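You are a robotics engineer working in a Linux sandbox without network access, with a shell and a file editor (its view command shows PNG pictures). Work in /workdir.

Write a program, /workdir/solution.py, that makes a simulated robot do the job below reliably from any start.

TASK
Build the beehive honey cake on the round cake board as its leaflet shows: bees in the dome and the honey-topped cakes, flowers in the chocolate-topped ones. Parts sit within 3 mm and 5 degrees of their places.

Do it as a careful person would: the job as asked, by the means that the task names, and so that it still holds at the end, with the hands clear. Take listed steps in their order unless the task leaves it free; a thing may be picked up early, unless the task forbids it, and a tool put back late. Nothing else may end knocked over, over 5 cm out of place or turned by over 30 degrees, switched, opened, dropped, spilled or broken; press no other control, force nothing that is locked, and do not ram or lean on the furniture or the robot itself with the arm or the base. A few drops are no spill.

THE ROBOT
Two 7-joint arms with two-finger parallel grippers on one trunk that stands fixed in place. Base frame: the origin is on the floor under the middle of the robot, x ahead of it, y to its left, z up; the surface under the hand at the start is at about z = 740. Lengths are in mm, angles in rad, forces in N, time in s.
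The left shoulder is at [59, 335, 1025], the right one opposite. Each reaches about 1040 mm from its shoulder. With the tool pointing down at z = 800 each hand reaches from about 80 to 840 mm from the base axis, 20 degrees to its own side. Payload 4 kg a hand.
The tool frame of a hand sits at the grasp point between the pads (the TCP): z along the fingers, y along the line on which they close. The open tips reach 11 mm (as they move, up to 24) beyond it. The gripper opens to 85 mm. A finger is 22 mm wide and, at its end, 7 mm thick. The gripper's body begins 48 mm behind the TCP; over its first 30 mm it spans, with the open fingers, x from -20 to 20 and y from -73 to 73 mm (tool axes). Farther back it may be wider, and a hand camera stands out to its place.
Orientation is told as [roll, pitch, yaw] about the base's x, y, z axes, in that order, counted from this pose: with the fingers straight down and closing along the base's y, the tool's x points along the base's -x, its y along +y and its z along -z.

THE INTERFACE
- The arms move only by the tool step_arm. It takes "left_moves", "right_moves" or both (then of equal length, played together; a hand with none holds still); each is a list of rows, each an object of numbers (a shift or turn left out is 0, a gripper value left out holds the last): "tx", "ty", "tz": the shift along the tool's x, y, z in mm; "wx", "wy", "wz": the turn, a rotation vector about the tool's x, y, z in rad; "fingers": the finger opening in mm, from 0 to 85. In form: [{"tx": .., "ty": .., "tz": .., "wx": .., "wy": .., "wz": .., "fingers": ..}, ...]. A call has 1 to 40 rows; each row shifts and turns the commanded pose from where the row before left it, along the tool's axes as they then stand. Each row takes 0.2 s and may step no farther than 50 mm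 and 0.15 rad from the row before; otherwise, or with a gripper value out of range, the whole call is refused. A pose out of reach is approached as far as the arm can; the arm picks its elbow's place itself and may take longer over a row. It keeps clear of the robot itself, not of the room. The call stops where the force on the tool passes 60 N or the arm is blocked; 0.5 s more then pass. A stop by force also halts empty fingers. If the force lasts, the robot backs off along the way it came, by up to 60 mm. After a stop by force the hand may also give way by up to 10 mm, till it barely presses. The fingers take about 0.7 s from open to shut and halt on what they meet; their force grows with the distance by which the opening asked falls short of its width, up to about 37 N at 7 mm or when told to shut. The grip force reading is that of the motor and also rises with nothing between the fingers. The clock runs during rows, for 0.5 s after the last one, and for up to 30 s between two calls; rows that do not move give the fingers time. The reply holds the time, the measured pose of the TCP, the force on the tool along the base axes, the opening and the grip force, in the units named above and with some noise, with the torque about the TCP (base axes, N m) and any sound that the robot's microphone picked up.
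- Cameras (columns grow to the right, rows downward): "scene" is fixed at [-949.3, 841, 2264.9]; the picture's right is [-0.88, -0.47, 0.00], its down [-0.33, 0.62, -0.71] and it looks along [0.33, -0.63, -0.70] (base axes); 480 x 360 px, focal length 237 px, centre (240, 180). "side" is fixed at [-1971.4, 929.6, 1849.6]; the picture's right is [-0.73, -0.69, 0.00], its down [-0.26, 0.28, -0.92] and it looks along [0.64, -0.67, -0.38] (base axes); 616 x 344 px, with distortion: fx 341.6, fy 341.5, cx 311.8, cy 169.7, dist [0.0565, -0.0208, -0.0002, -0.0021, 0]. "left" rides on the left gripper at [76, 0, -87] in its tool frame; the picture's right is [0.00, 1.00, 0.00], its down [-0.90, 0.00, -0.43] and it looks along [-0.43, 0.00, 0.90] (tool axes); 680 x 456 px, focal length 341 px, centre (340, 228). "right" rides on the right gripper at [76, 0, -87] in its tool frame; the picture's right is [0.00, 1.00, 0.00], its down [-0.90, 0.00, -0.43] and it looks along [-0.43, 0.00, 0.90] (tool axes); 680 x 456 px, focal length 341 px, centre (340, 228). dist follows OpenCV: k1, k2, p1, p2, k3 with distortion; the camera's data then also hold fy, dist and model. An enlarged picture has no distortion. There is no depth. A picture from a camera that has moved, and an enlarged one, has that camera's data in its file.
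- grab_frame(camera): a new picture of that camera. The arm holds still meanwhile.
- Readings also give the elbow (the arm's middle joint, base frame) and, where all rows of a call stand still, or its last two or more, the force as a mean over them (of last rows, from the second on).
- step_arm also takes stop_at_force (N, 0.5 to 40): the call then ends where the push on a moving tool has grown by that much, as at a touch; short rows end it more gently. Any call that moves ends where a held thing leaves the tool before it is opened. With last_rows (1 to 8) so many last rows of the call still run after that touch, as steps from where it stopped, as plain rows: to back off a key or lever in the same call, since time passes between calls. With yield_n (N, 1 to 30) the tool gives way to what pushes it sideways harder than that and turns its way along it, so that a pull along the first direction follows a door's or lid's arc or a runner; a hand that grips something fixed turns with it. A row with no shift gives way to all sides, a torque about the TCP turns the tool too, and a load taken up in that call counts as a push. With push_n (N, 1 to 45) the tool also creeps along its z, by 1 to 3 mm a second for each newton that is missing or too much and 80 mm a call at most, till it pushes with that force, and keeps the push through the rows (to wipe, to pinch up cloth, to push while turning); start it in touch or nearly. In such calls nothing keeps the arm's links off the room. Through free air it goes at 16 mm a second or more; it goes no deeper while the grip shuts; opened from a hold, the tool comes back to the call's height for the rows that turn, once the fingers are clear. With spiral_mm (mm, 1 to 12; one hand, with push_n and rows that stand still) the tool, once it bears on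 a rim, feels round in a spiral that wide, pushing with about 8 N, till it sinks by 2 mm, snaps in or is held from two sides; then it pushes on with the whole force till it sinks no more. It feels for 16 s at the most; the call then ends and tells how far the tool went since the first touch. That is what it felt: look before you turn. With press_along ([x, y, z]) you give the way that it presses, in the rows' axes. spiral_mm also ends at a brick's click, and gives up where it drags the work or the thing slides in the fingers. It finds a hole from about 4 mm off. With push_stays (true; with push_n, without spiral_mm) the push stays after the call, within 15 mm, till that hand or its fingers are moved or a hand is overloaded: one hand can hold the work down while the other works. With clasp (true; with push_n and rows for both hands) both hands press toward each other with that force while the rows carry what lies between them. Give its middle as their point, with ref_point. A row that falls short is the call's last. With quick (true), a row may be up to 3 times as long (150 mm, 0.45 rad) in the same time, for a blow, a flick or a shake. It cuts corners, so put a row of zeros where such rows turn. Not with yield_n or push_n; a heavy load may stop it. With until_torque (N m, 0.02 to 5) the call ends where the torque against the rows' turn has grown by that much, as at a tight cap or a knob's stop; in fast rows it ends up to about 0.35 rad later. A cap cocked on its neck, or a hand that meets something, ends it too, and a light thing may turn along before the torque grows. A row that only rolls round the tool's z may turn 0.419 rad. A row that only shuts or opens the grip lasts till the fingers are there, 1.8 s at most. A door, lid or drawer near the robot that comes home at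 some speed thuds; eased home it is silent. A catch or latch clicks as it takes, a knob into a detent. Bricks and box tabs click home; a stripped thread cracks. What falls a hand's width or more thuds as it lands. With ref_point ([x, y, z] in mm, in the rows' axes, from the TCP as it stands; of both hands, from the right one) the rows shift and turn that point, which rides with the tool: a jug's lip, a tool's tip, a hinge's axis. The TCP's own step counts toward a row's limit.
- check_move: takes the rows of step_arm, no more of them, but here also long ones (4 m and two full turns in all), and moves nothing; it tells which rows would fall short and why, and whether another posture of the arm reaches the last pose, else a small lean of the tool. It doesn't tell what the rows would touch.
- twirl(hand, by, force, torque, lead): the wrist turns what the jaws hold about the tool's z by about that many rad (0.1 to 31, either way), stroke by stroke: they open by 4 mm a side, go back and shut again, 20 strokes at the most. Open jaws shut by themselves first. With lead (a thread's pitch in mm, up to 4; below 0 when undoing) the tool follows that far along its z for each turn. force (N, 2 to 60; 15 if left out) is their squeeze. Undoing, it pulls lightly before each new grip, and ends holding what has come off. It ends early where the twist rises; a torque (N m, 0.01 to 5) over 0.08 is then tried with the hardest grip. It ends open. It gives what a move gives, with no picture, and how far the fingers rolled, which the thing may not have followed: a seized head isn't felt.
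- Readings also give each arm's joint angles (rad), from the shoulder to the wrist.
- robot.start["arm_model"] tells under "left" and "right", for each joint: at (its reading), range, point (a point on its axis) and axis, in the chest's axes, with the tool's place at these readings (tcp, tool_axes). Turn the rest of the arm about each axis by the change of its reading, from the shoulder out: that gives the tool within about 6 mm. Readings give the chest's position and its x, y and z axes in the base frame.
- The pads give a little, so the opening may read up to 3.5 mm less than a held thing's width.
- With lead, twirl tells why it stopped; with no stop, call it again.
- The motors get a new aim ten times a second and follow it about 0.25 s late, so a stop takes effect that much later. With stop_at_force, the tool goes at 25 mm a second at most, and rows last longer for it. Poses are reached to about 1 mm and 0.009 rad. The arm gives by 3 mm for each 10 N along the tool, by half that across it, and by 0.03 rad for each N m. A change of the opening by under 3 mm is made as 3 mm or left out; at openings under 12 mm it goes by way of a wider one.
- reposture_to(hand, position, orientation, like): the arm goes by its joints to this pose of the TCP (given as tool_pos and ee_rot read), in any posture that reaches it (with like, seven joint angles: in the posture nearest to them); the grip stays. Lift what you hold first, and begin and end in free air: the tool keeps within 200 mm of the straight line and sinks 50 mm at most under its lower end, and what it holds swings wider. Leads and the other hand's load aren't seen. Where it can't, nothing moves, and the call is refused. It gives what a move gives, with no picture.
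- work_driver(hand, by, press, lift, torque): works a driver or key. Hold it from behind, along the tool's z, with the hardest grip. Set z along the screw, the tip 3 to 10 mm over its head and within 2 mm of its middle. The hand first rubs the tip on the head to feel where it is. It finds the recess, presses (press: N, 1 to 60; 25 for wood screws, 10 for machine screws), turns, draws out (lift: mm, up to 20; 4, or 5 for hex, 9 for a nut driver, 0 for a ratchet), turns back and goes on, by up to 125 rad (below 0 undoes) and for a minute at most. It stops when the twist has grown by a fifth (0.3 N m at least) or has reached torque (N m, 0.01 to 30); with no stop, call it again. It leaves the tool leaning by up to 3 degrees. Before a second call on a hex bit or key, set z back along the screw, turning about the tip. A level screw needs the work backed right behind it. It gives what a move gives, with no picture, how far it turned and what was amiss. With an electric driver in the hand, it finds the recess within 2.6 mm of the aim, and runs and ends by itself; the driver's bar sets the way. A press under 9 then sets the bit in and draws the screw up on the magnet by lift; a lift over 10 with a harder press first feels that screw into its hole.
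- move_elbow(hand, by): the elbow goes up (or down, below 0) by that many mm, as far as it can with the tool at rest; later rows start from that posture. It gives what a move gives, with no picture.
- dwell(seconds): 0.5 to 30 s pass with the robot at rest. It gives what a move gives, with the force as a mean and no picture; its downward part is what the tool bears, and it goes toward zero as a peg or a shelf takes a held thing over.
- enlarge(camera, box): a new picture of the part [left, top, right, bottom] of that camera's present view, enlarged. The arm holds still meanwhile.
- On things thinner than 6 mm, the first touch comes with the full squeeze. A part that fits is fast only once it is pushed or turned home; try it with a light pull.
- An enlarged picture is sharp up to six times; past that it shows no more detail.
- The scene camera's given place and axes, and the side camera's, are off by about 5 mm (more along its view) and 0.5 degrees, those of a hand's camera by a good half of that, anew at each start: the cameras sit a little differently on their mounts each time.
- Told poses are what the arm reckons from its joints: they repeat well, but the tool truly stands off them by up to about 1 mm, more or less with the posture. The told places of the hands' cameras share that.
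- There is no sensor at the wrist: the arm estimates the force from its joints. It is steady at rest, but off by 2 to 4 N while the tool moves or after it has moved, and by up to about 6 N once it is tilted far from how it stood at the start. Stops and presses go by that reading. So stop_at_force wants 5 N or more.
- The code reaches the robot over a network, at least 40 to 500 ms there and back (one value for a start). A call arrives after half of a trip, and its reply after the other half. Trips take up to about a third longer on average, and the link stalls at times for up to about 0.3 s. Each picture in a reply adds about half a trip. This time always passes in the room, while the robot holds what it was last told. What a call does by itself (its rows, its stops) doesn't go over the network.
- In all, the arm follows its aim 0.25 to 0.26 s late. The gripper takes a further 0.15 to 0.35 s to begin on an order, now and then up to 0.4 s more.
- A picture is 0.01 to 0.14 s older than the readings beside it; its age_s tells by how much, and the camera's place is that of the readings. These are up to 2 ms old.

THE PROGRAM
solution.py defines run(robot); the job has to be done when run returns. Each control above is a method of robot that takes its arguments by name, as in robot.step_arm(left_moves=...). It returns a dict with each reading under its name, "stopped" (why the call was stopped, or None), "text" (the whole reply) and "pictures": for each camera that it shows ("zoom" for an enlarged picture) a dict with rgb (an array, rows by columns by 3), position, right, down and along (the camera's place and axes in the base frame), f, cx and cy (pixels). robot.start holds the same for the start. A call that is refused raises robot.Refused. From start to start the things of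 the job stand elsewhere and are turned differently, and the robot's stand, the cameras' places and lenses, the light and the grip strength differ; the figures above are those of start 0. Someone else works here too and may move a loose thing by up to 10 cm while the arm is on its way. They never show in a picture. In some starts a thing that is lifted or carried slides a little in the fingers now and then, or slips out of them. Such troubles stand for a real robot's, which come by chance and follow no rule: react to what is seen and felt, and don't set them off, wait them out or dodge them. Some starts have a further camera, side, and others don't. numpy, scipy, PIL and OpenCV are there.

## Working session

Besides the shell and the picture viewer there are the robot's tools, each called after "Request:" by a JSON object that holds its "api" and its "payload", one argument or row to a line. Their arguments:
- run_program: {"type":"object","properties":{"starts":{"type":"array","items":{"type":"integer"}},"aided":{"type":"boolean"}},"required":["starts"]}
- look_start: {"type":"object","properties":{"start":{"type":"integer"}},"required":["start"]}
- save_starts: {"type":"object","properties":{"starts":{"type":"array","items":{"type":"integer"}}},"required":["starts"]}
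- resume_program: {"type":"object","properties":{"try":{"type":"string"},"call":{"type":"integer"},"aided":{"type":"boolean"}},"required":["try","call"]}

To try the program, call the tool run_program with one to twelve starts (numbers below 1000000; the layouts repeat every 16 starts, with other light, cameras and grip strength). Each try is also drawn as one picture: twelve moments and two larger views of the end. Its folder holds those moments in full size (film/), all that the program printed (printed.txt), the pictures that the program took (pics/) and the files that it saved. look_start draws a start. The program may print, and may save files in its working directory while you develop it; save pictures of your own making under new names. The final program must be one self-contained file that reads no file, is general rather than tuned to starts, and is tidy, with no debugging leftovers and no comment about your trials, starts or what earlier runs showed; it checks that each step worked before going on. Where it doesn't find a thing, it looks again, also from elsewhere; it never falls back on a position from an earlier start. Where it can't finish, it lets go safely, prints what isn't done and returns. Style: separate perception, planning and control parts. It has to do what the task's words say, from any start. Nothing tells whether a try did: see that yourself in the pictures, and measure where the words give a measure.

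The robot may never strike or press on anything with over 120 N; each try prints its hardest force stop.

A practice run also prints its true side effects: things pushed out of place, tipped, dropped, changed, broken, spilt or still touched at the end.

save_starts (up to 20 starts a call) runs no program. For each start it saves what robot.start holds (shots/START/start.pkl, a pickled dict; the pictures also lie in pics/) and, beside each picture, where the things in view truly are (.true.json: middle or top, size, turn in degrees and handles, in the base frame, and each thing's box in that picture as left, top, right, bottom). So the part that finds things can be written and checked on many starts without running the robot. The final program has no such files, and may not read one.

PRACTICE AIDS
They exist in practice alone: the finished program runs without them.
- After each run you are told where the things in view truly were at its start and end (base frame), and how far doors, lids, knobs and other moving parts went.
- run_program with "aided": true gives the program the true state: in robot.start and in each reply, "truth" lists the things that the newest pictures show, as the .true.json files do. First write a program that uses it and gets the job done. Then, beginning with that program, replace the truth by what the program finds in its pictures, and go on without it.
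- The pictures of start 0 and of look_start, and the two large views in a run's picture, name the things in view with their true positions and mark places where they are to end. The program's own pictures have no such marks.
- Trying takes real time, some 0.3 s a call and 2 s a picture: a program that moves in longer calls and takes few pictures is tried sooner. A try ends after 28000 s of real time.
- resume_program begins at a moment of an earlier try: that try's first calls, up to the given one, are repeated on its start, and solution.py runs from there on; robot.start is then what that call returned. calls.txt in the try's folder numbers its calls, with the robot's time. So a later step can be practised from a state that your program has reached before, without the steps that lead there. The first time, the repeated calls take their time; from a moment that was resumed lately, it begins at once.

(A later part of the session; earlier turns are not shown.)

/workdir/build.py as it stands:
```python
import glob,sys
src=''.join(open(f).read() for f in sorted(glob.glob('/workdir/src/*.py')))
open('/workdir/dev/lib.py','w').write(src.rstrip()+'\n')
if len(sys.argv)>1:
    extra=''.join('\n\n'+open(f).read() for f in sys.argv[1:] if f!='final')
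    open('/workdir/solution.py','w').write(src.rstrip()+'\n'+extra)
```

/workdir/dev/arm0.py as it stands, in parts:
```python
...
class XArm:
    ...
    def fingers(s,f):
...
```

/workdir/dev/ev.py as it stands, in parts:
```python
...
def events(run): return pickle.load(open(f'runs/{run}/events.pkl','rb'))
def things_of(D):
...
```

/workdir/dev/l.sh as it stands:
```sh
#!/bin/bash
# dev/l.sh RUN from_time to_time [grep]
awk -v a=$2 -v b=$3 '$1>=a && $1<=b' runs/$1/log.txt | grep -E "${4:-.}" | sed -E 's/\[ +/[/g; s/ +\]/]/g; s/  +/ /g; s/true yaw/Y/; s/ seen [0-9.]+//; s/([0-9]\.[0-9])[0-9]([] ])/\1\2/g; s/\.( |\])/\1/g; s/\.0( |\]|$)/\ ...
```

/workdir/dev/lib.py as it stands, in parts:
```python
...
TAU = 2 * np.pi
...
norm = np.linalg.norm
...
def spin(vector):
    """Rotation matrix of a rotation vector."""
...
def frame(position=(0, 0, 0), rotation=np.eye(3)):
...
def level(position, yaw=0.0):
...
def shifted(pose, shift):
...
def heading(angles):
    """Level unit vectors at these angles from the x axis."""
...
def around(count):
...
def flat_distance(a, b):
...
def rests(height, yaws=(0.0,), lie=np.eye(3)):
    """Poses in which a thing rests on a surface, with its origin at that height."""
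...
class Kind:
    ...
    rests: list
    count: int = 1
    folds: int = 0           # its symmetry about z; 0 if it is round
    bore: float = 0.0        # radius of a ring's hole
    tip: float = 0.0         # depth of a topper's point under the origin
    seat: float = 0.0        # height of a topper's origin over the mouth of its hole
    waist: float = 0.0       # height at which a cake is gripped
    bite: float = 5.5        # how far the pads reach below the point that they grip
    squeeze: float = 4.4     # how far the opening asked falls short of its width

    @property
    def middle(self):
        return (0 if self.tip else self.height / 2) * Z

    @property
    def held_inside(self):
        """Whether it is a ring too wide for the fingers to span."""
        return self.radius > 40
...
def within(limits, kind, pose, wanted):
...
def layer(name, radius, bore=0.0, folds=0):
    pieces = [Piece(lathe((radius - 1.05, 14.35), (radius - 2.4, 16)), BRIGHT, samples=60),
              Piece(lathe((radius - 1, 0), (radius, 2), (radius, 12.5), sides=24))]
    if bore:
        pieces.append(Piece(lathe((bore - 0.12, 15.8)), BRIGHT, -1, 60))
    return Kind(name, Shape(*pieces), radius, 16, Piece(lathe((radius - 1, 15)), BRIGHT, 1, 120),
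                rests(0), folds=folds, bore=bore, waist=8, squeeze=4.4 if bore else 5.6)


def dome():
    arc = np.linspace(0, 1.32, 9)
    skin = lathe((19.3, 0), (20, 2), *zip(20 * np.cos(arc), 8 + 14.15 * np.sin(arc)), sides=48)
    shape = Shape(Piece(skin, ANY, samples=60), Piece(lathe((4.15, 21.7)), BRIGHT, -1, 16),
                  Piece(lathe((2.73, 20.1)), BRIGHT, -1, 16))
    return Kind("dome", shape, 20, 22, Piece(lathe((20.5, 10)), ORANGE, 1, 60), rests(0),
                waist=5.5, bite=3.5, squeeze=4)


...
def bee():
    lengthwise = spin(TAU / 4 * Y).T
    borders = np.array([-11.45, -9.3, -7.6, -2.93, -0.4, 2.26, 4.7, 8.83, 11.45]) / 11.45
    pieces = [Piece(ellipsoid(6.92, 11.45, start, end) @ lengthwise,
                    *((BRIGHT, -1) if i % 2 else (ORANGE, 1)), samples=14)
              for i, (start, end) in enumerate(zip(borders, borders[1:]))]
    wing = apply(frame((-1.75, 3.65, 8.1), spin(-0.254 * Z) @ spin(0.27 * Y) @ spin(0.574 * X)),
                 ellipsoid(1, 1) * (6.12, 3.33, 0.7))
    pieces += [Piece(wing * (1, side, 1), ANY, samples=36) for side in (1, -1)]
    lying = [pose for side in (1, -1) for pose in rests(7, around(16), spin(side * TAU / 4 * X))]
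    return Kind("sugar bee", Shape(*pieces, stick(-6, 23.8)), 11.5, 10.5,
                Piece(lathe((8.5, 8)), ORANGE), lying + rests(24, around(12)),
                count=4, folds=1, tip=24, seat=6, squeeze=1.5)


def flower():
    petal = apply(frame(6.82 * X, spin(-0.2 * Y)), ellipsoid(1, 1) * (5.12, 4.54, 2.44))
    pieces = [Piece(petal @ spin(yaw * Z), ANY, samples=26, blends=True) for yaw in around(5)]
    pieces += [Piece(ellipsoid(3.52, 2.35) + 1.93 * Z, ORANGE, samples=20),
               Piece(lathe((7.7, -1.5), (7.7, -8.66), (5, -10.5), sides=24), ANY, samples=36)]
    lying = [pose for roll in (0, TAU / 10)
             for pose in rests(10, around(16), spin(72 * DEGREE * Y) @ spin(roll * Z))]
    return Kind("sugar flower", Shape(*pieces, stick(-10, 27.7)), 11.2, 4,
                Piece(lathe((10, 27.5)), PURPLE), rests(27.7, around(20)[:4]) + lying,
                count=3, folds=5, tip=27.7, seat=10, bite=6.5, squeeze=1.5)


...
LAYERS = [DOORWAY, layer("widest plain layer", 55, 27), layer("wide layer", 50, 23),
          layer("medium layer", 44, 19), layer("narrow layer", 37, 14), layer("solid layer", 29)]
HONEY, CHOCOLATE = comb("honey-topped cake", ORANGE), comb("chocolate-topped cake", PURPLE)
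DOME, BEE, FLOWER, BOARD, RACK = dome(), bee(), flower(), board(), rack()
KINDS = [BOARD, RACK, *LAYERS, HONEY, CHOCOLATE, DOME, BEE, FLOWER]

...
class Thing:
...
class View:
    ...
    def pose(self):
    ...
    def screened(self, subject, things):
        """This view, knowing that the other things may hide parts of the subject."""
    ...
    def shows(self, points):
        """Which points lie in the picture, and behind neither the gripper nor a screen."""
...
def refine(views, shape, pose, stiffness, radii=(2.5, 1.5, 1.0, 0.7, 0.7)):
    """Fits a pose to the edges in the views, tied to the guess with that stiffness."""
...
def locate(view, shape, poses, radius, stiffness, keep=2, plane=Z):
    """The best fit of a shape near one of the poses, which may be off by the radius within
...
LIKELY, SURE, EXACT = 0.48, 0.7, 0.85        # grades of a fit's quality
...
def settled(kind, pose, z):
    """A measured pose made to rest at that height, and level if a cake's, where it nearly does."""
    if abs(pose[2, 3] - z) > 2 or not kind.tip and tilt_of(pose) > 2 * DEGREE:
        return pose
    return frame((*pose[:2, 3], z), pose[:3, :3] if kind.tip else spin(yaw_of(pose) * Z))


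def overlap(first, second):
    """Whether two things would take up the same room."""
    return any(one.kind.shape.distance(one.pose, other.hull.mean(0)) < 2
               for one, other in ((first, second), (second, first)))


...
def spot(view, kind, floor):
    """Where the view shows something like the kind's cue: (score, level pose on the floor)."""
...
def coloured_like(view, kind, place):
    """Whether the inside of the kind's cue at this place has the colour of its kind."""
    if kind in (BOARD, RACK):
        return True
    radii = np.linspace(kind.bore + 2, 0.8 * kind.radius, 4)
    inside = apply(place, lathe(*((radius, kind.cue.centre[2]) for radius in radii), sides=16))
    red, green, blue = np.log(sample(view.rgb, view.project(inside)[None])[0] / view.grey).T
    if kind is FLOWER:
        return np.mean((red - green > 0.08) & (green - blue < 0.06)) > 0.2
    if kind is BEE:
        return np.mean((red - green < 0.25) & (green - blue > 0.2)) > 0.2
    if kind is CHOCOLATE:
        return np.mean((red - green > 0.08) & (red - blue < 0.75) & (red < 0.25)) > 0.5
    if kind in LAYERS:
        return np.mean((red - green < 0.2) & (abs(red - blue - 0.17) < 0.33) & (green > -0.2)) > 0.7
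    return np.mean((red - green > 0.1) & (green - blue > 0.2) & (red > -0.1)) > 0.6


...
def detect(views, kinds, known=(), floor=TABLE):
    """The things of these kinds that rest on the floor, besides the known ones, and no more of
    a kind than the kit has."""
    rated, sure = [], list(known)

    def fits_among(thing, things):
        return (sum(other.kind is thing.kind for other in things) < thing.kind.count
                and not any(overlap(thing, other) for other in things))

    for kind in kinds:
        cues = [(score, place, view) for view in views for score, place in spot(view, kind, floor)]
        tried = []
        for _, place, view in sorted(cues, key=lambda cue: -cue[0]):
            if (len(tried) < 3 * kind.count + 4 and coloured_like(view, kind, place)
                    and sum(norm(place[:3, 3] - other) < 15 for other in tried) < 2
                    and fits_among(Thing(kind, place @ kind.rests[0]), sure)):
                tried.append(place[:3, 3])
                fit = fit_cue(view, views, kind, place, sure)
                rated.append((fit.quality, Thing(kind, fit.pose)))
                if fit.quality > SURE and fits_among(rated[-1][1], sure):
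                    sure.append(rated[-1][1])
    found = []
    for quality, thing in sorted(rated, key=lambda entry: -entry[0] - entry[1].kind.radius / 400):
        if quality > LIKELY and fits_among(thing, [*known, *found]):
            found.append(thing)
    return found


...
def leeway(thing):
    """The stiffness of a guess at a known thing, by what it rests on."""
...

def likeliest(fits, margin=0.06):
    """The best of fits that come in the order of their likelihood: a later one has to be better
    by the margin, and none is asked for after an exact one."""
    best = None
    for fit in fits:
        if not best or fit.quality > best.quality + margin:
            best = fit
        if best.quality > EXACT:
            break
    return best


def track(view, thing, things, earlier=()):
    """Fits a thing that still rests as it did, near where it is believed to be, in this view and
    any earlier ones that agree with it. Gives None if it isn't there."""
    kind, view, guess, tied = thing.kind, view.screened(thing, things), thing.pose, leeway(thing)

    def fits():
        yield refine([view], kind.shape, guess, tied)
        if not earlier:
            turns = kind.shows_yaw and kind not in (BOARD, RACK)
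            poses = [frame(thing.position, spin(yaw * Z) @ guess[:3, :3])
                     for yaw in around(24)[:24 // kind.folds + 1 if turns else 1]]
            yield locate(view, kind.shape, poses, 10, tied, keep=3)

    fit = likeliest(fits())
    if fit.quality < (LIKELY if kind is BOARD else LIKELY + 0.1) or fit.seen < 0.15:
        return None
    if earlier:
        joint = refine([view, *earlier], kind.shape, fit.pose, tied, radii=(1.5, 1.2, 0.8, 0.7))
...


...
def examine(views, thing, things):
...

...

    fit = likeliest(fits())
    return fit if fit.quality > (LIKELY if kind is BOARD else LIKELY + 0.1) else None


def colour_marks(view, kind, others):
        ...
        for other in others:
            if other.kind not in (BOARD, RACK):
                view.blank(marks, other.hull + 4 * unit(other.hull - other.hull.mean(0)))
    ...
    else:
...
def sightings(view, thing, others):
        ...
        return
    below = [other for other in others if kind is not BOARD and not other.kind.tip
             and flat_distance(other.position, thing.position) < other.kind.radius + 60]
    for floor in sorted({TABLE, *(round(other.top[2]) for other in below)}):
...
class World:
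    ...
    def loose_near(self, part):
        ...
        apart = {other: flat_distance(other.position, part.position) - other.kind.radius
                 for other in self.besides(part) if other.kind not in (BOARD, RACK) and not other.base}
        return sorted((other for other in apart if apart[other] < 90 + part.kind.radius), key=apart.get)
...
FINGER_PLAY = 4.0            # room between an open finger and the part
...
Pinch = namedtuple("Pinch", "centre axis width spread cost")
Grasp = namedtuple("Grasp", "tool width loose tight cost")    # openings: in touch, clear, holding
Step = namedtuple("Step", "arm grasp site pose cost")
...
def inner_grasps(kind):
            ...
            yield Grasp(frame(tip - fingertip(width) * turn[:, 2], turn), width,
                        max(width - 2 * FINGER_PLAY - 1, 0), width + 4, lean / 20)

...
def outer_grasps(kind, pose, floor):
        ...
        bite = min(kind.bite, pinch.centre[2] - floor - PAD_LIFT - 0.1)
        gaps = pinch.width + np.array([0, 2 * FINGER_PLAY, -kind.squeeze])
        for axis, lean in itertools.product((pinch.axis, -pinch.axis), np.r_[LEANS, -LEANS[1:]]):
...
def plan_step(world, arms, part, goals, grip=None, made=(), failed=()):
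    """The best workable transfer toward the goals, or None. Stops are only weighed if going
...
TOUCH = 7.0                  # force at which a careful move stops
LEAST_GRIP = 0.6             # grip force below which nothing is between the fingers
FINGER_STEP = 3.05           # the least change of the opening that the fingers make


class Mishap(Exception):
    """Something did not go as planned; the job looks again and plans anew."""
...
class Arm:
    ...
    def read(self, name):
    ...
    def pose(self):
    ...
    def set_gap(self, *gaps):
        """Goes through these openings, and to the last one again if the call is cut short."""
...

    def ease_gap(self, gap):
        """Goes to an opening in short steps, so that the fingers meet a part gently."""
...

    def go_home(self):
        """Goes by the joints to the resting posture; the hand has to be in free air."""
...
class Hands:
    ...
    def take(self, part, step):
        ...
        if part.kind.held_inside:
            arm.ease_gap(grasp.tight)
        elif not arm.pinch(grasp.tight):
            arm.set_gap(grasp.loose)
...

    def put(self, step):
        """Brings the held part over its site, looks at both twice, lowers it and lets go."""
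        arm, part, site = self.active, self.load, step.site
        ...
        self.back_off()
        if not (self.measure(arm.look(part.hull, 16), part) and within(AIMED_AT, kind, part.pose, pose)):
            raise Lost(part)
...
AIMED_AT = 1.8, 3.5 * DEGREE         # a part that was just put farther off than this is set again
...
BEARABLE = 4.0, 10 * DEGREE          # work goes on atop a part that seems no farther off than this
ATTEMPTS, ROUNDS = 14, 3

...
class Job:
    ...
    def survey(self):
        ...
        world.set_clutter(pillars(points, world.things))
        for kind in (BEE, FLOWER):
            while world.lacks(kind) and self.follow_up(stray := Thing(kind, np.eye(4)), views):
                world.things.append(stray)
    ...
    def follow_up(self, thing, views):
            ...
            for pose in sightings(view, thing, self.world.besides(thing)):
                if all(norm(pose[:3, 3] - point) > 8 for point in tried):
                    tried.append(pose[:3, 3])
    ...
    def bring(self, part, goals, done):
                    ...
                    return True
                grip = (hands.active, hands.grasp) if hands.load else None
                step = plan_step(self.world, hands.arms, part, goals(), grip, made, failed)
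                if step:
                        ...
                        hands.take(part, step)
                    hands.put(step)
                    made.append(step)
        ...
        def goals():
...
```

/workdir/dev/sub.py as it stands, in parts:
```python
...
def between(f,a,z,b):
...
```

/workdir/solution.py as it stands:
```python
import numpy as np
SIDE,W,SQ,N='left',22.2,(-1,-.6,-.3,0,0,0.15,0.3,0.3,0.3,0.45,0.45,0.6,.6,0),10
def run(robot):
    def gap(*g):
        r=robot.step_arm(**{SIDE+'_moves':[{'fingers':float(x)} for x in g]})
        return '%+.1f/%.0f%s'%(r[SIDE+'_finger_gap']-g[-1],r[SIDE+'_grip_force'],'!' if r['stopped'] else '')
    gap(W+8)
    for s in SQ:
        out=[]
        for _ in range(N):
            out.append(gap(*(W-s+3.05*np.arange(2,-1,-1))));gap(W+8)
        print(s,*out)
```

```bash
cd /workdir; cat dev/q5.py; sed -n 1,30p dev/ev.py; cat dev/sub.py; cat dev/mocks.sh; wc dev/mock.py; cat dev/mock.py
```

```text
from dev.ba import *
import collections
def mid(kind,pose):
    h=kind.shape.cloud;return apply(pose,(h.min(0)+h.max(0))/2)
for variant in (0,1):
  if variant:
    for k in(HONEY,CHOCOLATE): k.shape=Shape(k.shape.pieces[0],Piece(k.shape.pieces[1].vertices,ANY,samples=48,blends=True),k.shape.pieces[2])
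  st=collections.defaultdict(list)
  for run,n in(('017_start10',125),('017_start11',999),('013_start2',999)):
    R=Run(run);last=-9
    for e in events(run):
        if e['ev']!='held' or e['pic']>n: continue
        k=KINDS[e['kind']];first=e['pic']!=last+1;last=e['pic']
        if k.tip or k.held_inside or not first or variant and k.count==1: continue
        v=R[e['pic']];f=track_held(v,k,e['held']);p=v.tool@f.pose;u=truth_of(v,k,p);d=mid(k,p)-u['centre']
        st[k.name].append('%.1f,%+.1f,%d%+.0f/q%.0f'%(norm(d[:2]),d[2],u['tilt'],tilt_of(p)/DEGREE-u['tilt'],100*f.quality))
  for k,a in st.items(): print(k,*a)
# python3 -m dev.ev RUN cols pics... : draw the recorded fits on the recorded pictures
from dev.v import *
def events(run): return pickle.load(open(f'runs/{run}/events.pkl','rb'))
def things_of(D):
    T=[Thing(KINDS[k],p,None,*s[:2]) for k,p,b,*s in D]
    for t,(k,p,b,*s) in zip(T,D): t.base=None if b is None else T[b]
    return T
if __name__=='__main__':
    run=sys.argv[1];R=Run(run);E=events(run);c=int(sys.argv[2]);ims=[]
    for a in sys.argv[3:]:
        a=list(map(int,a.split('-')))
        for i in range(a[0],a[-1]+1):
            v=R[i];it=[]
            for e in E:
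                if e['pic']!=i or os.environ.get('RAW'): continue
                if e['ev']=='track' and e['i'] is not None: k,p=e['things'][e['i']][:2];it.append((KINDS[k].shape,e['fit'][0] if e['fit'] else p,'%.2f'%e['fit'][1] if e['fit'] else 'NONE'))
                if e['ev']=='held': it.append(((k:=KINDS[e['kind']]).shape.pinched(inv(e['held']),1 if k.tip or k.held_inside else v.gap/2/k.radius),v.tool@(e['held'] if e['fit'] is None else e['fit']),'NONE' if e['fit'] is None else ''))
            ims.append(draw(v,it))
    montage(ims,'view/a.png',cols=c,w=min(680,1360//c))
import glob
def sub(f,a,b):
    f,=glob.glob(f'/workdir/src/{f}*') if f[0].isdigit() else ['/workdir/'+f]
    s=open(f).read();assert s.count(a)==1,(f,a,s.count(a));open(f,'w').write(s.replace(a,b))
def between(f,a,z,b):
    f,=glob.glob(f'/workdir/src/{f}*') if f[0].isdigit() else ['/workdir/'+f]
    s=open(f).read();assert s.count(a)==1,(f,a,s.count(a));i=s.index(a);j=s.index(z,i+1) if z else len(s);open(f,'w').write(s[:i]+b+s[j:])
#!/bin/bash
# dev/mocks.sh seed pdrop pmove RUN...
export OMP_NUM_THREADS=1 OPENBLAS_NUM_THREADS=1; s=$1;a=$2;b=$3;shift 3
printf '%s\n' "$@" | xargs -P2 -I{} sh -c "python3 -m dev.mock {} $s $a $b > /tmp/m_{}.txt 2>&1"
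for r in "$@"; do grep -v -E "isn't where|left the tool" /tmp/m_$r.txt | tail -${N:-8} | sed -E 's/\[ +/[/g; s/  +/ /g; s/\.( |\])/\1/g'; done
  89  502 7492 dev/mock.py
# python3 -m dev.mock CKFILE seed pdrop pmove : the job's logic on a kinematic mock with ideal perception
from dev.ev import *
ck,seed,pdrop,pmove=sys.argv[1],int(sys.argv[2]),float(sys.argv[3]),float(sys.argv[4]);rng=np.random.default_rng(seed);V=os.environ.get('V')
S=pickle.load(open(glob.glob(f'runs/{ck}/ck*.pkl' if '/' not in ck else ck)[0] if '/' in ck else min(glob.glob(f'runs/{ck}/ck*.pkl'),key=lambda f:int(f.split('ck')[-1][:-4])),'rb'))
TW=World();TW.things=things_of(S['things']);TW.clutter=cKDTree(S['cells'])
class Robot:
    class Refused(Exception): pass
    def __init__(s):
        s.start=pickle.load(open('shots/0/start.pkl','rb'));r=s.r={k:v for k,v in s.start.items() if k!='pictures'};s.t=0;s.pics=0;s.held={}
        chest=frame(r['chest position'],np.array(r['chest axes']).T);s.L={h:Linkage(r['arm_model'][h],chest) for h in('left','right')}
        s.T={h:toolpose(r,h) for h in s.L}
    def reply(s,h,stopped=None):
        s.r[h+'_tool_pos']=s.T[h][:3,3];s.r[h+'_ee_rot']=Rotation.from_matrix(s.T[h][:3,:3]@POINTING_DOWN).as_euler('xyz');s.r[h+'_grip_force']=3. if h in s.held else .1;s.t+=.8
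        return dict(s.r,stopped=stopped,text='')
    def release(s,h,fall):
        t,rel=s.held.pop(h);k=t.kind;b=TW.under(t)
        if k.tip:
            for c in TW.things:
                if c.kind in(HONEY,CHOCOLATE,DOME) and flat_distance(c.position,t.position)<2 and tilt_of(t.pose)<.1 and t.position[2]-c.top[2]<k.tip:
                    assert not TW.resting_on(c);t.pose=level(c.top+k.seat*Z,yaw_of(t.pose)+rng.normal()*.02);t.base=c;return
        for n in range(99):
            if fall or n: t.pose=frame(t.position+np.r_[rng.normal(size=2)*(fall+2*n),0],spin(rng.normal()*.2*Z)@t.pose[:3,:3])
            t.base=TW.under(Thing(k,shifted(t.pose,300*Z))) if 0 else TW.under(t)
            rest=max([r for r in k.rests if not k.tip or r[2,2]<.8],key=lambda r:r[2,:3]@t.pose[2,:3]);p=level((*t.position[:2],t.floor),yaw_of(t.pose@inv(rest)))@rest
            if not fall or TW.room(np.c_[apply(p,k.shape.hull.vertices),np.zeros(len(k.shape.hull.vertices))],[t])>-1: break
        if t.base and t.base.kind is BOARD and any(pl.kind.radius==k.radius and not pl.below and flat_distance(apply(t.base.pose,pl.point),p[:3,3])<2 for pl in leaflet()): p=shifted(p,-6*Z)
        t.pose=p
    def step_arm(s,stop_at_force=None,**k):
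        (key,rows),=k.items();h=key[:-6];assert 1<=len(rows)<=40
        drop=rng.integers(len(rows)) if h in s.held and 'fingers' not in rows[0] and rng.random()<pdrop else -1
        for i,w in enumerate(rows):
            d=np.array([w.get(n,0) for n in('tx','ty','tz','wx','wy','wz')]);assert norm(d[:3])<=50 and norm(d[3:])<=.15,d;s.t+=.2
            s.T[h]=s.T[h]@frame(d[:3],spin(d[3:]));q=s.L[h].follow(np.array(s.r[h+'_joint angles']),[s.T[h]],-.05);assert q is not None;s.r[h+'_joint angles']=q
            if h in s.held: s.held[h][0].pose=s.T[h]@s.held[h][1]
            gap=s.r[h+'_finger_gap'];tip=apply(s.T[h],18*Z)
            if 'fingers' in w:
                assert 0<=w['fingers']<=85;s.r[h+'_finger_gap']=w['fingers']
                if h in s.held and (w['fingers']>gap)!=s.held[h][0].kind.held_inside: s.release(h,0)
                elif h not in s.held and len(rows)==3 and i==2:
                    t=min((t for t in TW.things if t.kind not in(BOARD,RACK) and not TW.resting_on(t)),key=lambda t:t.kind.shape.distance(t.pose,tip))
                    if t.kind.shape.distance(t.pose,tip)<10 and (w['fingers']>gap)==t.kind.held_inside: s.held[h]=t,inv(s.T[h])@t.pose;t.base=None
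            near=[t for t in TW.things if t.kind.shape.distance(t.pose,tip)<25]
            if TW.room(placed(s.T[h],hand_balls(s.r[h+'_finger_gap'])),near+[x[0] for x in s.held.values()])<-1: print('  COLLISION',s.T[h][:3,3])
            if i==drop: t=s.held[h][0];s.release(h,6);print('%4.0f  *drop'%s.t,t.kind.name,t.position.round(),t.base and t.base.kind.name);return s.reply(h,'the held thing left the tool')
        return s.reply(h)
    def reposture_to(s,hand,position,orientation,like):
        s.T[hand]=s.L[hand].forward(np.array(like))[0];s.r[hand+'_joint angles']=like;return s.reply(hand)
    def dwell(s,seconds): return s.reply('left')
    def pic(s,f=341.,c=(340,228)): s.pics+=1;s.t+=.5;return dict(s.start['pictures']['left'],f=f,cx=c[0],cy=c[1])
    def grab_frame(s,camera): return dict(pictures={camera:s.start['pictures'][camera] if s.t==0 else s.pic()})
    def enlarge(s,camera,box):
        assert 0<=box[0]<box[2]<=680 and 0<=box[1]<box[3]<=456;z=680/(box[2]-box[0]);return dict(pictures=dict(zoom=s.pic(341*z,((340-box[0])*z,(228-box[1])*z))))
R=Robot()
def seen(v,t): return v.shows(apply(t.pose,t.kind.shape.hull.vertices)).mean()>.15
def noisy(t,like=None):
    p=frame(t.position+np.r_[rng.normal(size=2)*.3,0],t.pose[:3,:3])
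    return p if t.kind.shows_yaw else level(p[:3,3],0 if like is None else yaw_of(like))
def m_track(view,thing,things,earlier=()):
    c=[t for t in TW.all_of(thing.kind) if norm(t.position-thing.position)<12 and seen(view,t)]
    if c and not c[0].base and c[0].kind is not BOARD and not R.held and not TW.resting_on(c[0]) and rng.random()<pmove:
        for _ in range(20):
            p=shifted(c[0].pose,rng.uniform(20,100)*heading(rng.uniform(0,7)))
            if TW.room(np.r_[p[:3,3],c[0].kind.radius+5][None],c)>0: c[0].pose=p;print('%4.0f  *moved'%R.t,thing.kind.name);return None
    return Fit(noisy(c[0],thing.pose),.95,1) if c else None
def m_held(view,kind,held): return next((Fit(rel if kind.shows_yaw else held,.95,1) for t,rel in R.held.values()),None)
def m_detect(views,kinds,known=(),floor=TABLE):
    return [Thing(t.kind,noisy(t)) for t in TW.things if t.kind in kinds and abs(t.floor-floor)<7 and not t.in_hole and any(seen(v,t) for v in views) and not any(overlap(t,o) for o in known)]
def m_dark(view,ring):
    t=TW.all_of(DOORWAY)[0];w=heading(around(360));d=np.exp(-(wrap(around(360)-yaw_of(t.pose)+TAU/4)/.1)**2)*.8
    return np.where((unit(view.eye-ring.position-59*w)*w).sum(1)>.3,d,np.nan)
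lib.track,lib.track_held,lib.detect,lib.doorway_darkness=m_track,m_held,m_detect,m_dark
lib.calibrate=lambda *a:None;lib.stereo_points=lambda *a:np.zeros((0,3));lib.pillars=lambda *a:S['cells']
lib.colour_marks=lambda view,kind,others:np.reshape([view.project(t.position) for t in TW.all_of(kind) if seen(view,t) and not any(overlap(t,o) for o in others if o.kind is kind)],(-1,2))
def m_examine(views,thing,things):
    c=[t for t in TW.all_of(thing.kind) if norm(t.position-thing.position)<15 and all(seen(v,t) for v in views)]
    return Fit(noisy(c[0],thing.pose),.95,1) if c else None
lib.examine=m_examine
_p=lib.plan_step;N=[0]
def plan(world,arms,part,goals,grip=None,*a):
    t0=time.time();st=_p(world,arms,part,goals,grip,*a);N[0]+=1
    if V or not st or st.cost>12: print('%4.0f'%R.t,part.kind.name,part.position.round(),'%.0fs'%(time.time()-t0),st and '%s %.1f w%.0f %s'%(st.arm.side,st.cost,st.grasp.width,'goal' if st.site in goals else 'hold' if st.site.base else 'table'))
    return st
lib.plan_step=plan
lib.run(R)
b=TW.all_of(BOARD)[0];bad=[]
for i,p in enumerate(leaflet()):
    t=min(TW.all_of(p.kind),key=lambda t:norm(t.position-apply(b.pose,p.point)))
    if norm(t.position-apply(b.pose,p.point))>3 or p.kind.folds and abs(wrap(yaw_of(t.pose)-yaw_of(b.pose),TAU/p.kind.folds))>5*DEGREE: bad.append(i)
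print('END',ck,'t %.0f pics %d plans %d cpu %.0f'%(R.t,R.pics,N[0],time.process_time()),'BAD %s'%bad if bad else 'ok')
```

```bash
cd /workdir; export OMP_NUM_THREADS=1; cp -r src bak/src_d; python3 build.py; cat > dev/t2.py <<'E'
from dev.ev import *
rng=np.random.default_rng(0)
def q(view,t,T,pose):
    t2=replace(t,pose=pose);T2=[o for o in T if o is not t];v=view.screened(t2,T2);k=t.kind
    turns=k.shows_yaw and k is not BOARD
    poses=[frame(t2.position,spin(y*Z)@pose[:3,:3]) for y in around(24)[:24//k.folds+1 if turns else 1]]
    return max(refine([v],k.shape,pose,leeway(t2)).quality,locate(v,k.shape,poses,10,leeway(t2),keep=3).quality)
good,bad,eh={},{},{}
for run in('022_start22','022_start28','022_start45','022_start62'):
    R=Run(run);last=-9
    for e in events(run):
        if e['ev']!='track' or e['i'] is None or e['earlier']: continue
        T=things_of(e['things']);t=T[e['i']];v=R[e['pic']]
        if t.kind is BOARD:
            good.setdefault(run,[]).append(q(v,t,T,t.pose));bad.setdefault(run,[]).append(q(v,t,T,shifted(t.pose,rng.uniform(15,40)*heading(rng.uniform(0,7)))))
        if t.kind in(HONEY,CHOCOLATE,DOME) and t.base and not any(o.base is t for o in T) and v.gap>40:
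            k=FLOWER if t.kind is CHOCOLATE else BEE;g=Thing(k,level(t.top+k.seat*Z,-TAU/4),t);eh.setdefault(t.kind.name,[]).append(q(v,g,T,g.pose))
        if t.in_hole: eh.setdefault(t.kind.name,[]).append(q(v,t,T,t.pose))
for n,D in(('board',good),('moved',bad),('holes',eh)):
    for k,a in D.items(): print(n,k,*np.int32(100*np.percentile(a,[0,10,25,50,75,90,100])))
E
python3 -m dev.t2
```

```text
board 022_start22 46 58 65 88 89 92 93
board 022_start28 53 67 77 89 92 93 94
board 022_start45 74 85 87 93 95 98 99
board 022_start62 54 73 79 88 91 93 95
moved 022_start22 1 3 4 5 7 13 88
moved 022_start28 3 5 5 8 13 16 19
moved 022_start45 5 7 8 9 13 16 86
moved 022_start62 2 3 4 5 10 18 25
holes dome 18 19 21 24 26 27 29
holes honey-topped cake 14 16 24 29 30 32 36
holes chocolate-topped cake 17 20 21 22 25 26 26
holes sugar bee 75 87 91 92 95 96 97
holes sugar flower 57 98 98 98 99 100 100
```

```bash
cd /workdir; dev/l.sh 022_start45 1043 3000 'STUDY|PLAN|detect|FILL' | cut -c1-130 | sed 's/ERR.*//'
```

```text
1068 c575 STUDY p199 3s sugar flo [490 62 798] NONE 
1088 c581 FILL 19 sugar flower False
1174 c647 detect p234 10s ('missing', [])
1174 c647 PLAN sugar flower [724 -836 750] 0s None
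1190 c648 PLAN sugar flower [724 -836 750] 0s None
1190 c648 FILL 19 sugar flower False
1190 c648 PLAN sugar flower [724 -836 750] 0s None
1190 c648 FILL 19 sugar flower False
```

```bash
cd /workdir; export OMP_NUM_THREADS=1; python3 - <<'E'
from dev.sub import *
sub('10','''    squeeze: float = 4.4     # how far the opening asked falls short of its width
''','''    squeezes: tuple = (4.4, 6, 7.5)   # how far under its width the fingers close, tried in turn
''')
sub('10','''                rests(0), folds=folds, bore=bore, waist=8, squeeze=4.4 if bore else 5.6)''','''                rests(0), folds=folds, bore=bore, waist=8, squeezes=(4.4 if bore else 5.6, 7, 8.5))''')
sub('10','waist=5.5, bite=3.5, squeeze=4)','waist=5.5, bite=3.5, squeezes=(4, 5.5, 7))')
sub('10','count=4, folds=1, tip=24, seat=6, squeeze=1.5)','count=4, folds=1, tip=24, seat=6, squeezes=np.arange(0.1, 3.3, 0.3))')
sub('10','bite=6.5, squeeze=1.5)','bite=6.5, squeezes=np.arange(0.35, 3.3, 0.3))')
sub('34','''Grasp = namedtuple("Grasp", "tool width loose tight cost")    # openings: in touch, clear, holding''',
'''Grasp = namedtuple("Grasp", "tool width loose cost")    # the openings in touch and clear of it''')
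sub('34','max(width - 2 * FINGER_PLAY - 1, 0), width + 4, lean / 20)','max(width - 2 * FINGER_PLAY - 1, 0), lean / 20)')
sub('34','gaps = pinch.width + np.array([0, 2 * FINGER_PLAY, -kind.squeeze])','gaps = pinch.width, pinch.width + 2 * FINGER_PLAY')
between('40','    def ease_gap','    def go_home','''    def spread(self, width):
        """Opens in short steps, so as to meet the wall of a hole gently, and presses on it."""
        self.set_gap(*(width + SPREAD - LAST_STEPS))

    def pinch(self, gaps):
        """Closes in short steps to one of these openings after another, until something is
        felt between the fingers. Tells whether it was."""
        for gap in gaps:
            self.set_gap(*(gap + LAST_STEPS))
            if self.pinching:
                return True
        return False

''')
sub('40','''FINGER_STEP = 3.05           # the least change of the opening that the fingers make
''','''SPREAD = 4.0                 # how far the fingers open beyond the width of a hole that they hold
LAST_STEPS = np.array([6.1, 3.05, 0])    # the fingers make no shorter ones
''')
sub('40','LEAST_GRIP = 0.6 ','LEAST_GRIP = 0.7 ')
sub('44','''            arm.ease_gap(grasp.tight)
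        elif not arm.pinch(grasp.tight):''','''            arm.spread(grasp.width)
        elif not arm.pinch(grasp.width - np.array(part.kind.squeezes)):''')
sub('44','''    def put(self, step):
        """Brings the held part over its site, looks at both twice, lowers it and lets go."""''','''    def put(self, step, limits):
        """Brings the held part over its site, looks at both twice, lowers it and lets go.
        It then has to be seen there, within the limits."""''')
sub('44','within(AIMED_AT, kind, part.pose, pose)','within(limits, kind, part.pose, pose)')
sub('50','''                grip = (hands.active, hands.grasp) if hands.load else None
                step = plan_step(self.world, hands.arms, part, goals(), grip, made, failed)''','''                sites, grip = goals(), (hands.active, hands.grasp) if hands.load else None
                step = plan_step(self.world, hands.arms, part, sites, grip, made, failed)''')
sub('50','hands.put(step)','hands.put(step, AIMED_AT if step.site in sites else np.inf)')
sub('25','''    if abs(pose[2, 3] - z) > 2 or not''','''    if not -3.5 < pose[2, 3] - z < 2 or not''')
sub('25','''        cues = [(score, place, view) for view in views for score, place in spot(view, kind, floor)]''','''        cues = [(score, place, view) for view in views for score, place in spot(view, kind, floor)
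                if at_hand(place)]''')
sub('25','''def overlap(first''','''def at_hand(pose):
    """Whether a pose is over the part of the table that the arms reach."""
    return flat_distance(pose[:3, 3], (400, 0)) < 760


def overlap(first''')
sub('50','''                if all(norm(pose[:3, 3] - point) > 8 for point in tried):''','''                if at_hand(pose) and all(norm(pose[:3, 3] - point) > 8 for point in tried):''')
sub('27','''def likeliest(''','''def credible(fit, thing):
    """Whether a fit is good enough to be the thing. Little shows of a laden board, and a loose
    topper's outline fits all too easily."""
    loose = not (thing.in_hole or thing.base and not thing.kind.tip)
    return fit.seen > 0.15 and fit.quality > LIKELY + (-0.1 if thing.kind is BOARD else 0.1 * loose)


def likeliest(''')
sub('27','''    if fit.quality < (LIKELY if kind is BOARD else LIKELY + 0.1) or fit.seen < 0.15:''','''    if not credible(fit, thing):''')
sub('27','''    return fit if fit.quality > (LIKELY if kind is BOARD else LIKELY + 0.1) else None''','''    return fit if credible(fit, thing) else None''')
sub('27','''Little shows of a laden board, and a loose
    topper's outline fits all too easily."""''','''Little shows of a laden board, and a thing
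    that may lie anyhow has to fit better than one that is seated."""''')
E
python3 build.py dev/rec.py dev/log.py; grep -n 'tight\|FINGER_STEP\|ease_gap' src/*.py; dev/mocks.sh 1 0.02 0.02 017_start10 010_start8
```

```text
 115 *drop doorway layer [582 98 766] board
Not in place: 1 x doorway layer, 1 x widest plain layer, 1 x wide layer, 1 x medium layer, 1 x narrow layer, 1 x solid layer, 1 x dome, 3 x honey-topped cake, 3 x chocolate-topped cake, 4 x sugar bee, 3 x sugar flower
END 017_start10 t 692 pics 246 plans 1 cpu 8 BAD [0, 1, 2, 3, 4, 5, 6, 7, 8, 9, 10, 11, 12, 13, 14, 15, 16, 17, 18, 19]
 490 *drop chocolate-topped cake [682 305 766] board
 882 *drop sugar bee [665 134 799] honey-topped cake
Not in place: 1 x sugar bee, 3 x sugar flower
END 010_start8 t 4021 pics 1319 plans 23 cpu 57 BAD [16, 17, 18, 19]
```

```bash
cd /workdir; export OMP_NUM_THREADS=1; python3 - <<'E'
s=open('dev/mock.py').read()
s=s.replace("lib.examine=m_examine\n","""lib.examine=m_examine
if V:
    _s=lib.Job.study
    def study(j,t,p): r=_s(j,t,p);print('%4.0f study'%R.t,t.kind.name,p[:3,3].round(),r,t.base and t.base.kind.name);return r
    lib.Job.study=study
    _m=lib.Mishap.__init__
    lib.Mishap.__init__=lambda s,*a:(print('%4.0f M'%R.t,*a),_m(s,*a))[1]
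""")
open('dev/mock.py','w').write(s)
E
V=1 python3 -m dev.mock 017_start10 1 0.02 0.02 | cut -c1-130 | head -20;  V=1 python3 -m dev.mock 010_start8 1 0.02 0.02 | cut -c1-130 | awk '$1>=840' | head -30
```

```text
  95 doorway layer [427. 376. 740.] 0s left 0.9 w42 goal
 115  *drop doorway layer [582.  98. 766.] board
 116 M the held thing left the tool
doorway layer: the held thing left the tool
 129 M the doorway layer isn't where it was
 139 study doorway layer [660. 440. 741.] False None
Not in place: 1 x doorway layer, 1 x widest plain layer, 1 x wide layer, 1 x medium layer, 1 x narrow layer, 1 x solid layer, 1 x 
END 017_start10 t 692 pics 246 plans 1 cpu 9 BAD [0, 1, 2, 3, 4, 5, 6, 7, 8, 9, 10, 11, 12, 13, 14, 15, 16, 17, 18, 19]
chocolate-topped cake: the held thing left the tool
 860 sugar bee [ 420. -120.  747.] 1s right 6.2 w23 hold
 882  *drop sugar bee [665. 134. 799.] honey-topped cake
 882 M the held thing left the tool
sugar bee: the held thing left the tool
 886 M the sugar bee isn't where it was
 896 study sugar bee [665. 134. 798.] True honey-topped cake
 896 sugar bee [664. 134. 799.] 2s right 6.3 w23 hold
 923 sugar bee [599. 264. 798.] 0s left 0.1 w23 goal
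1222 sugar bee [366.  66. 747.] 2s left 7.8 w23 hold
1252 sugar bee [675. 126. 798.] 0s left 0.9 w23 goal
1552 sugar bee [374.  20. 747.] 1s left 7.7 w23 hold
1582 sugar bee [598. 264. 798.] 0s left 0.4 w14 goal
Not in place: 1 x sugar bee, 3 x sugar flower
END 010_start8 t 4021 pics 1319 plans 23 cpu 56 BAD [16, 17, 18, 19]
```

```bash
cd /workdir; export OMP_NUM_THREADS=1; python3 - <<'E'
from dev.sub import *
sub('27','''    below = [other for other in others if kind is not BOARD and not other.kind.tip
             and flat_distance(other.position, thing.position) < other.kind.radius + 60]''','''    below = [other for other in others
             if kind is not BOARD and not other.kind.tip and view.shows(other.hull).any()]''')
sub('50','''        for kind in (BEE, FLOWER):
            while''','''        for kind in PARTS:
            while''')
sub('10','''KINDS = [BOARD, RACK, *LAYERS, HONEY, CHOCOLATE, DOME, BEE, FLOWER]''','''PARTS = [*LAYERS, HONEY, CHOCOLATE, DOME, BEE, FLOWER]
KINDS = [BOARD, RACK, *PARTS]''')
sub('32','other.kind not in (BOARD, RACK) and','other.kind in PARTS and')
sub('27','turns = kind.shows_yaw and kind not in (BOARD, RACK)','turns = kind.shows_yaw and kind in PARTS')
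sub('27','if other.kind not in (BOARD, RACK):','if other.kind in PARTS:')
sub('25','if kind in (BOARD, RACK):','if kind not in PARTS:')
sub('50','ATTEMPTS, ROUNDS = 14, 3','ATTEMPTS, ROUNDS = 14, 5')
E
python3 build.py dev/rec.py dev/log.py; dev/mocks.sh 1 0.02 0.02 017_start10 022_start28
```

```text
 115 *drop doorway layer [582 98 766] board
 345 *drop dome [583 122 856] solid layer
 471 *moved chocolate-topped cake
 599 *drop sugar bee [597 13 799] honey-topped cake
 892 *drop sugar bee [446 38 747] None
 903 sugar bee [446 39 747] 5s right 12.3 w23 table
 944 *drop sugar bee [656 -81 747] None
END 017_start10 t 1148 pics 244 plans 33 cpu 73 ok
 352 *drop honey-topped cake [702 151 766] board
 488 *drop chocolate-topped cake [680 58 766] board
 807 sugar bee [453 105 747] 8s right 12.0 w23 table
END 022_start28 t 1034 pics 209 plans 28 cpu 70 ok
```

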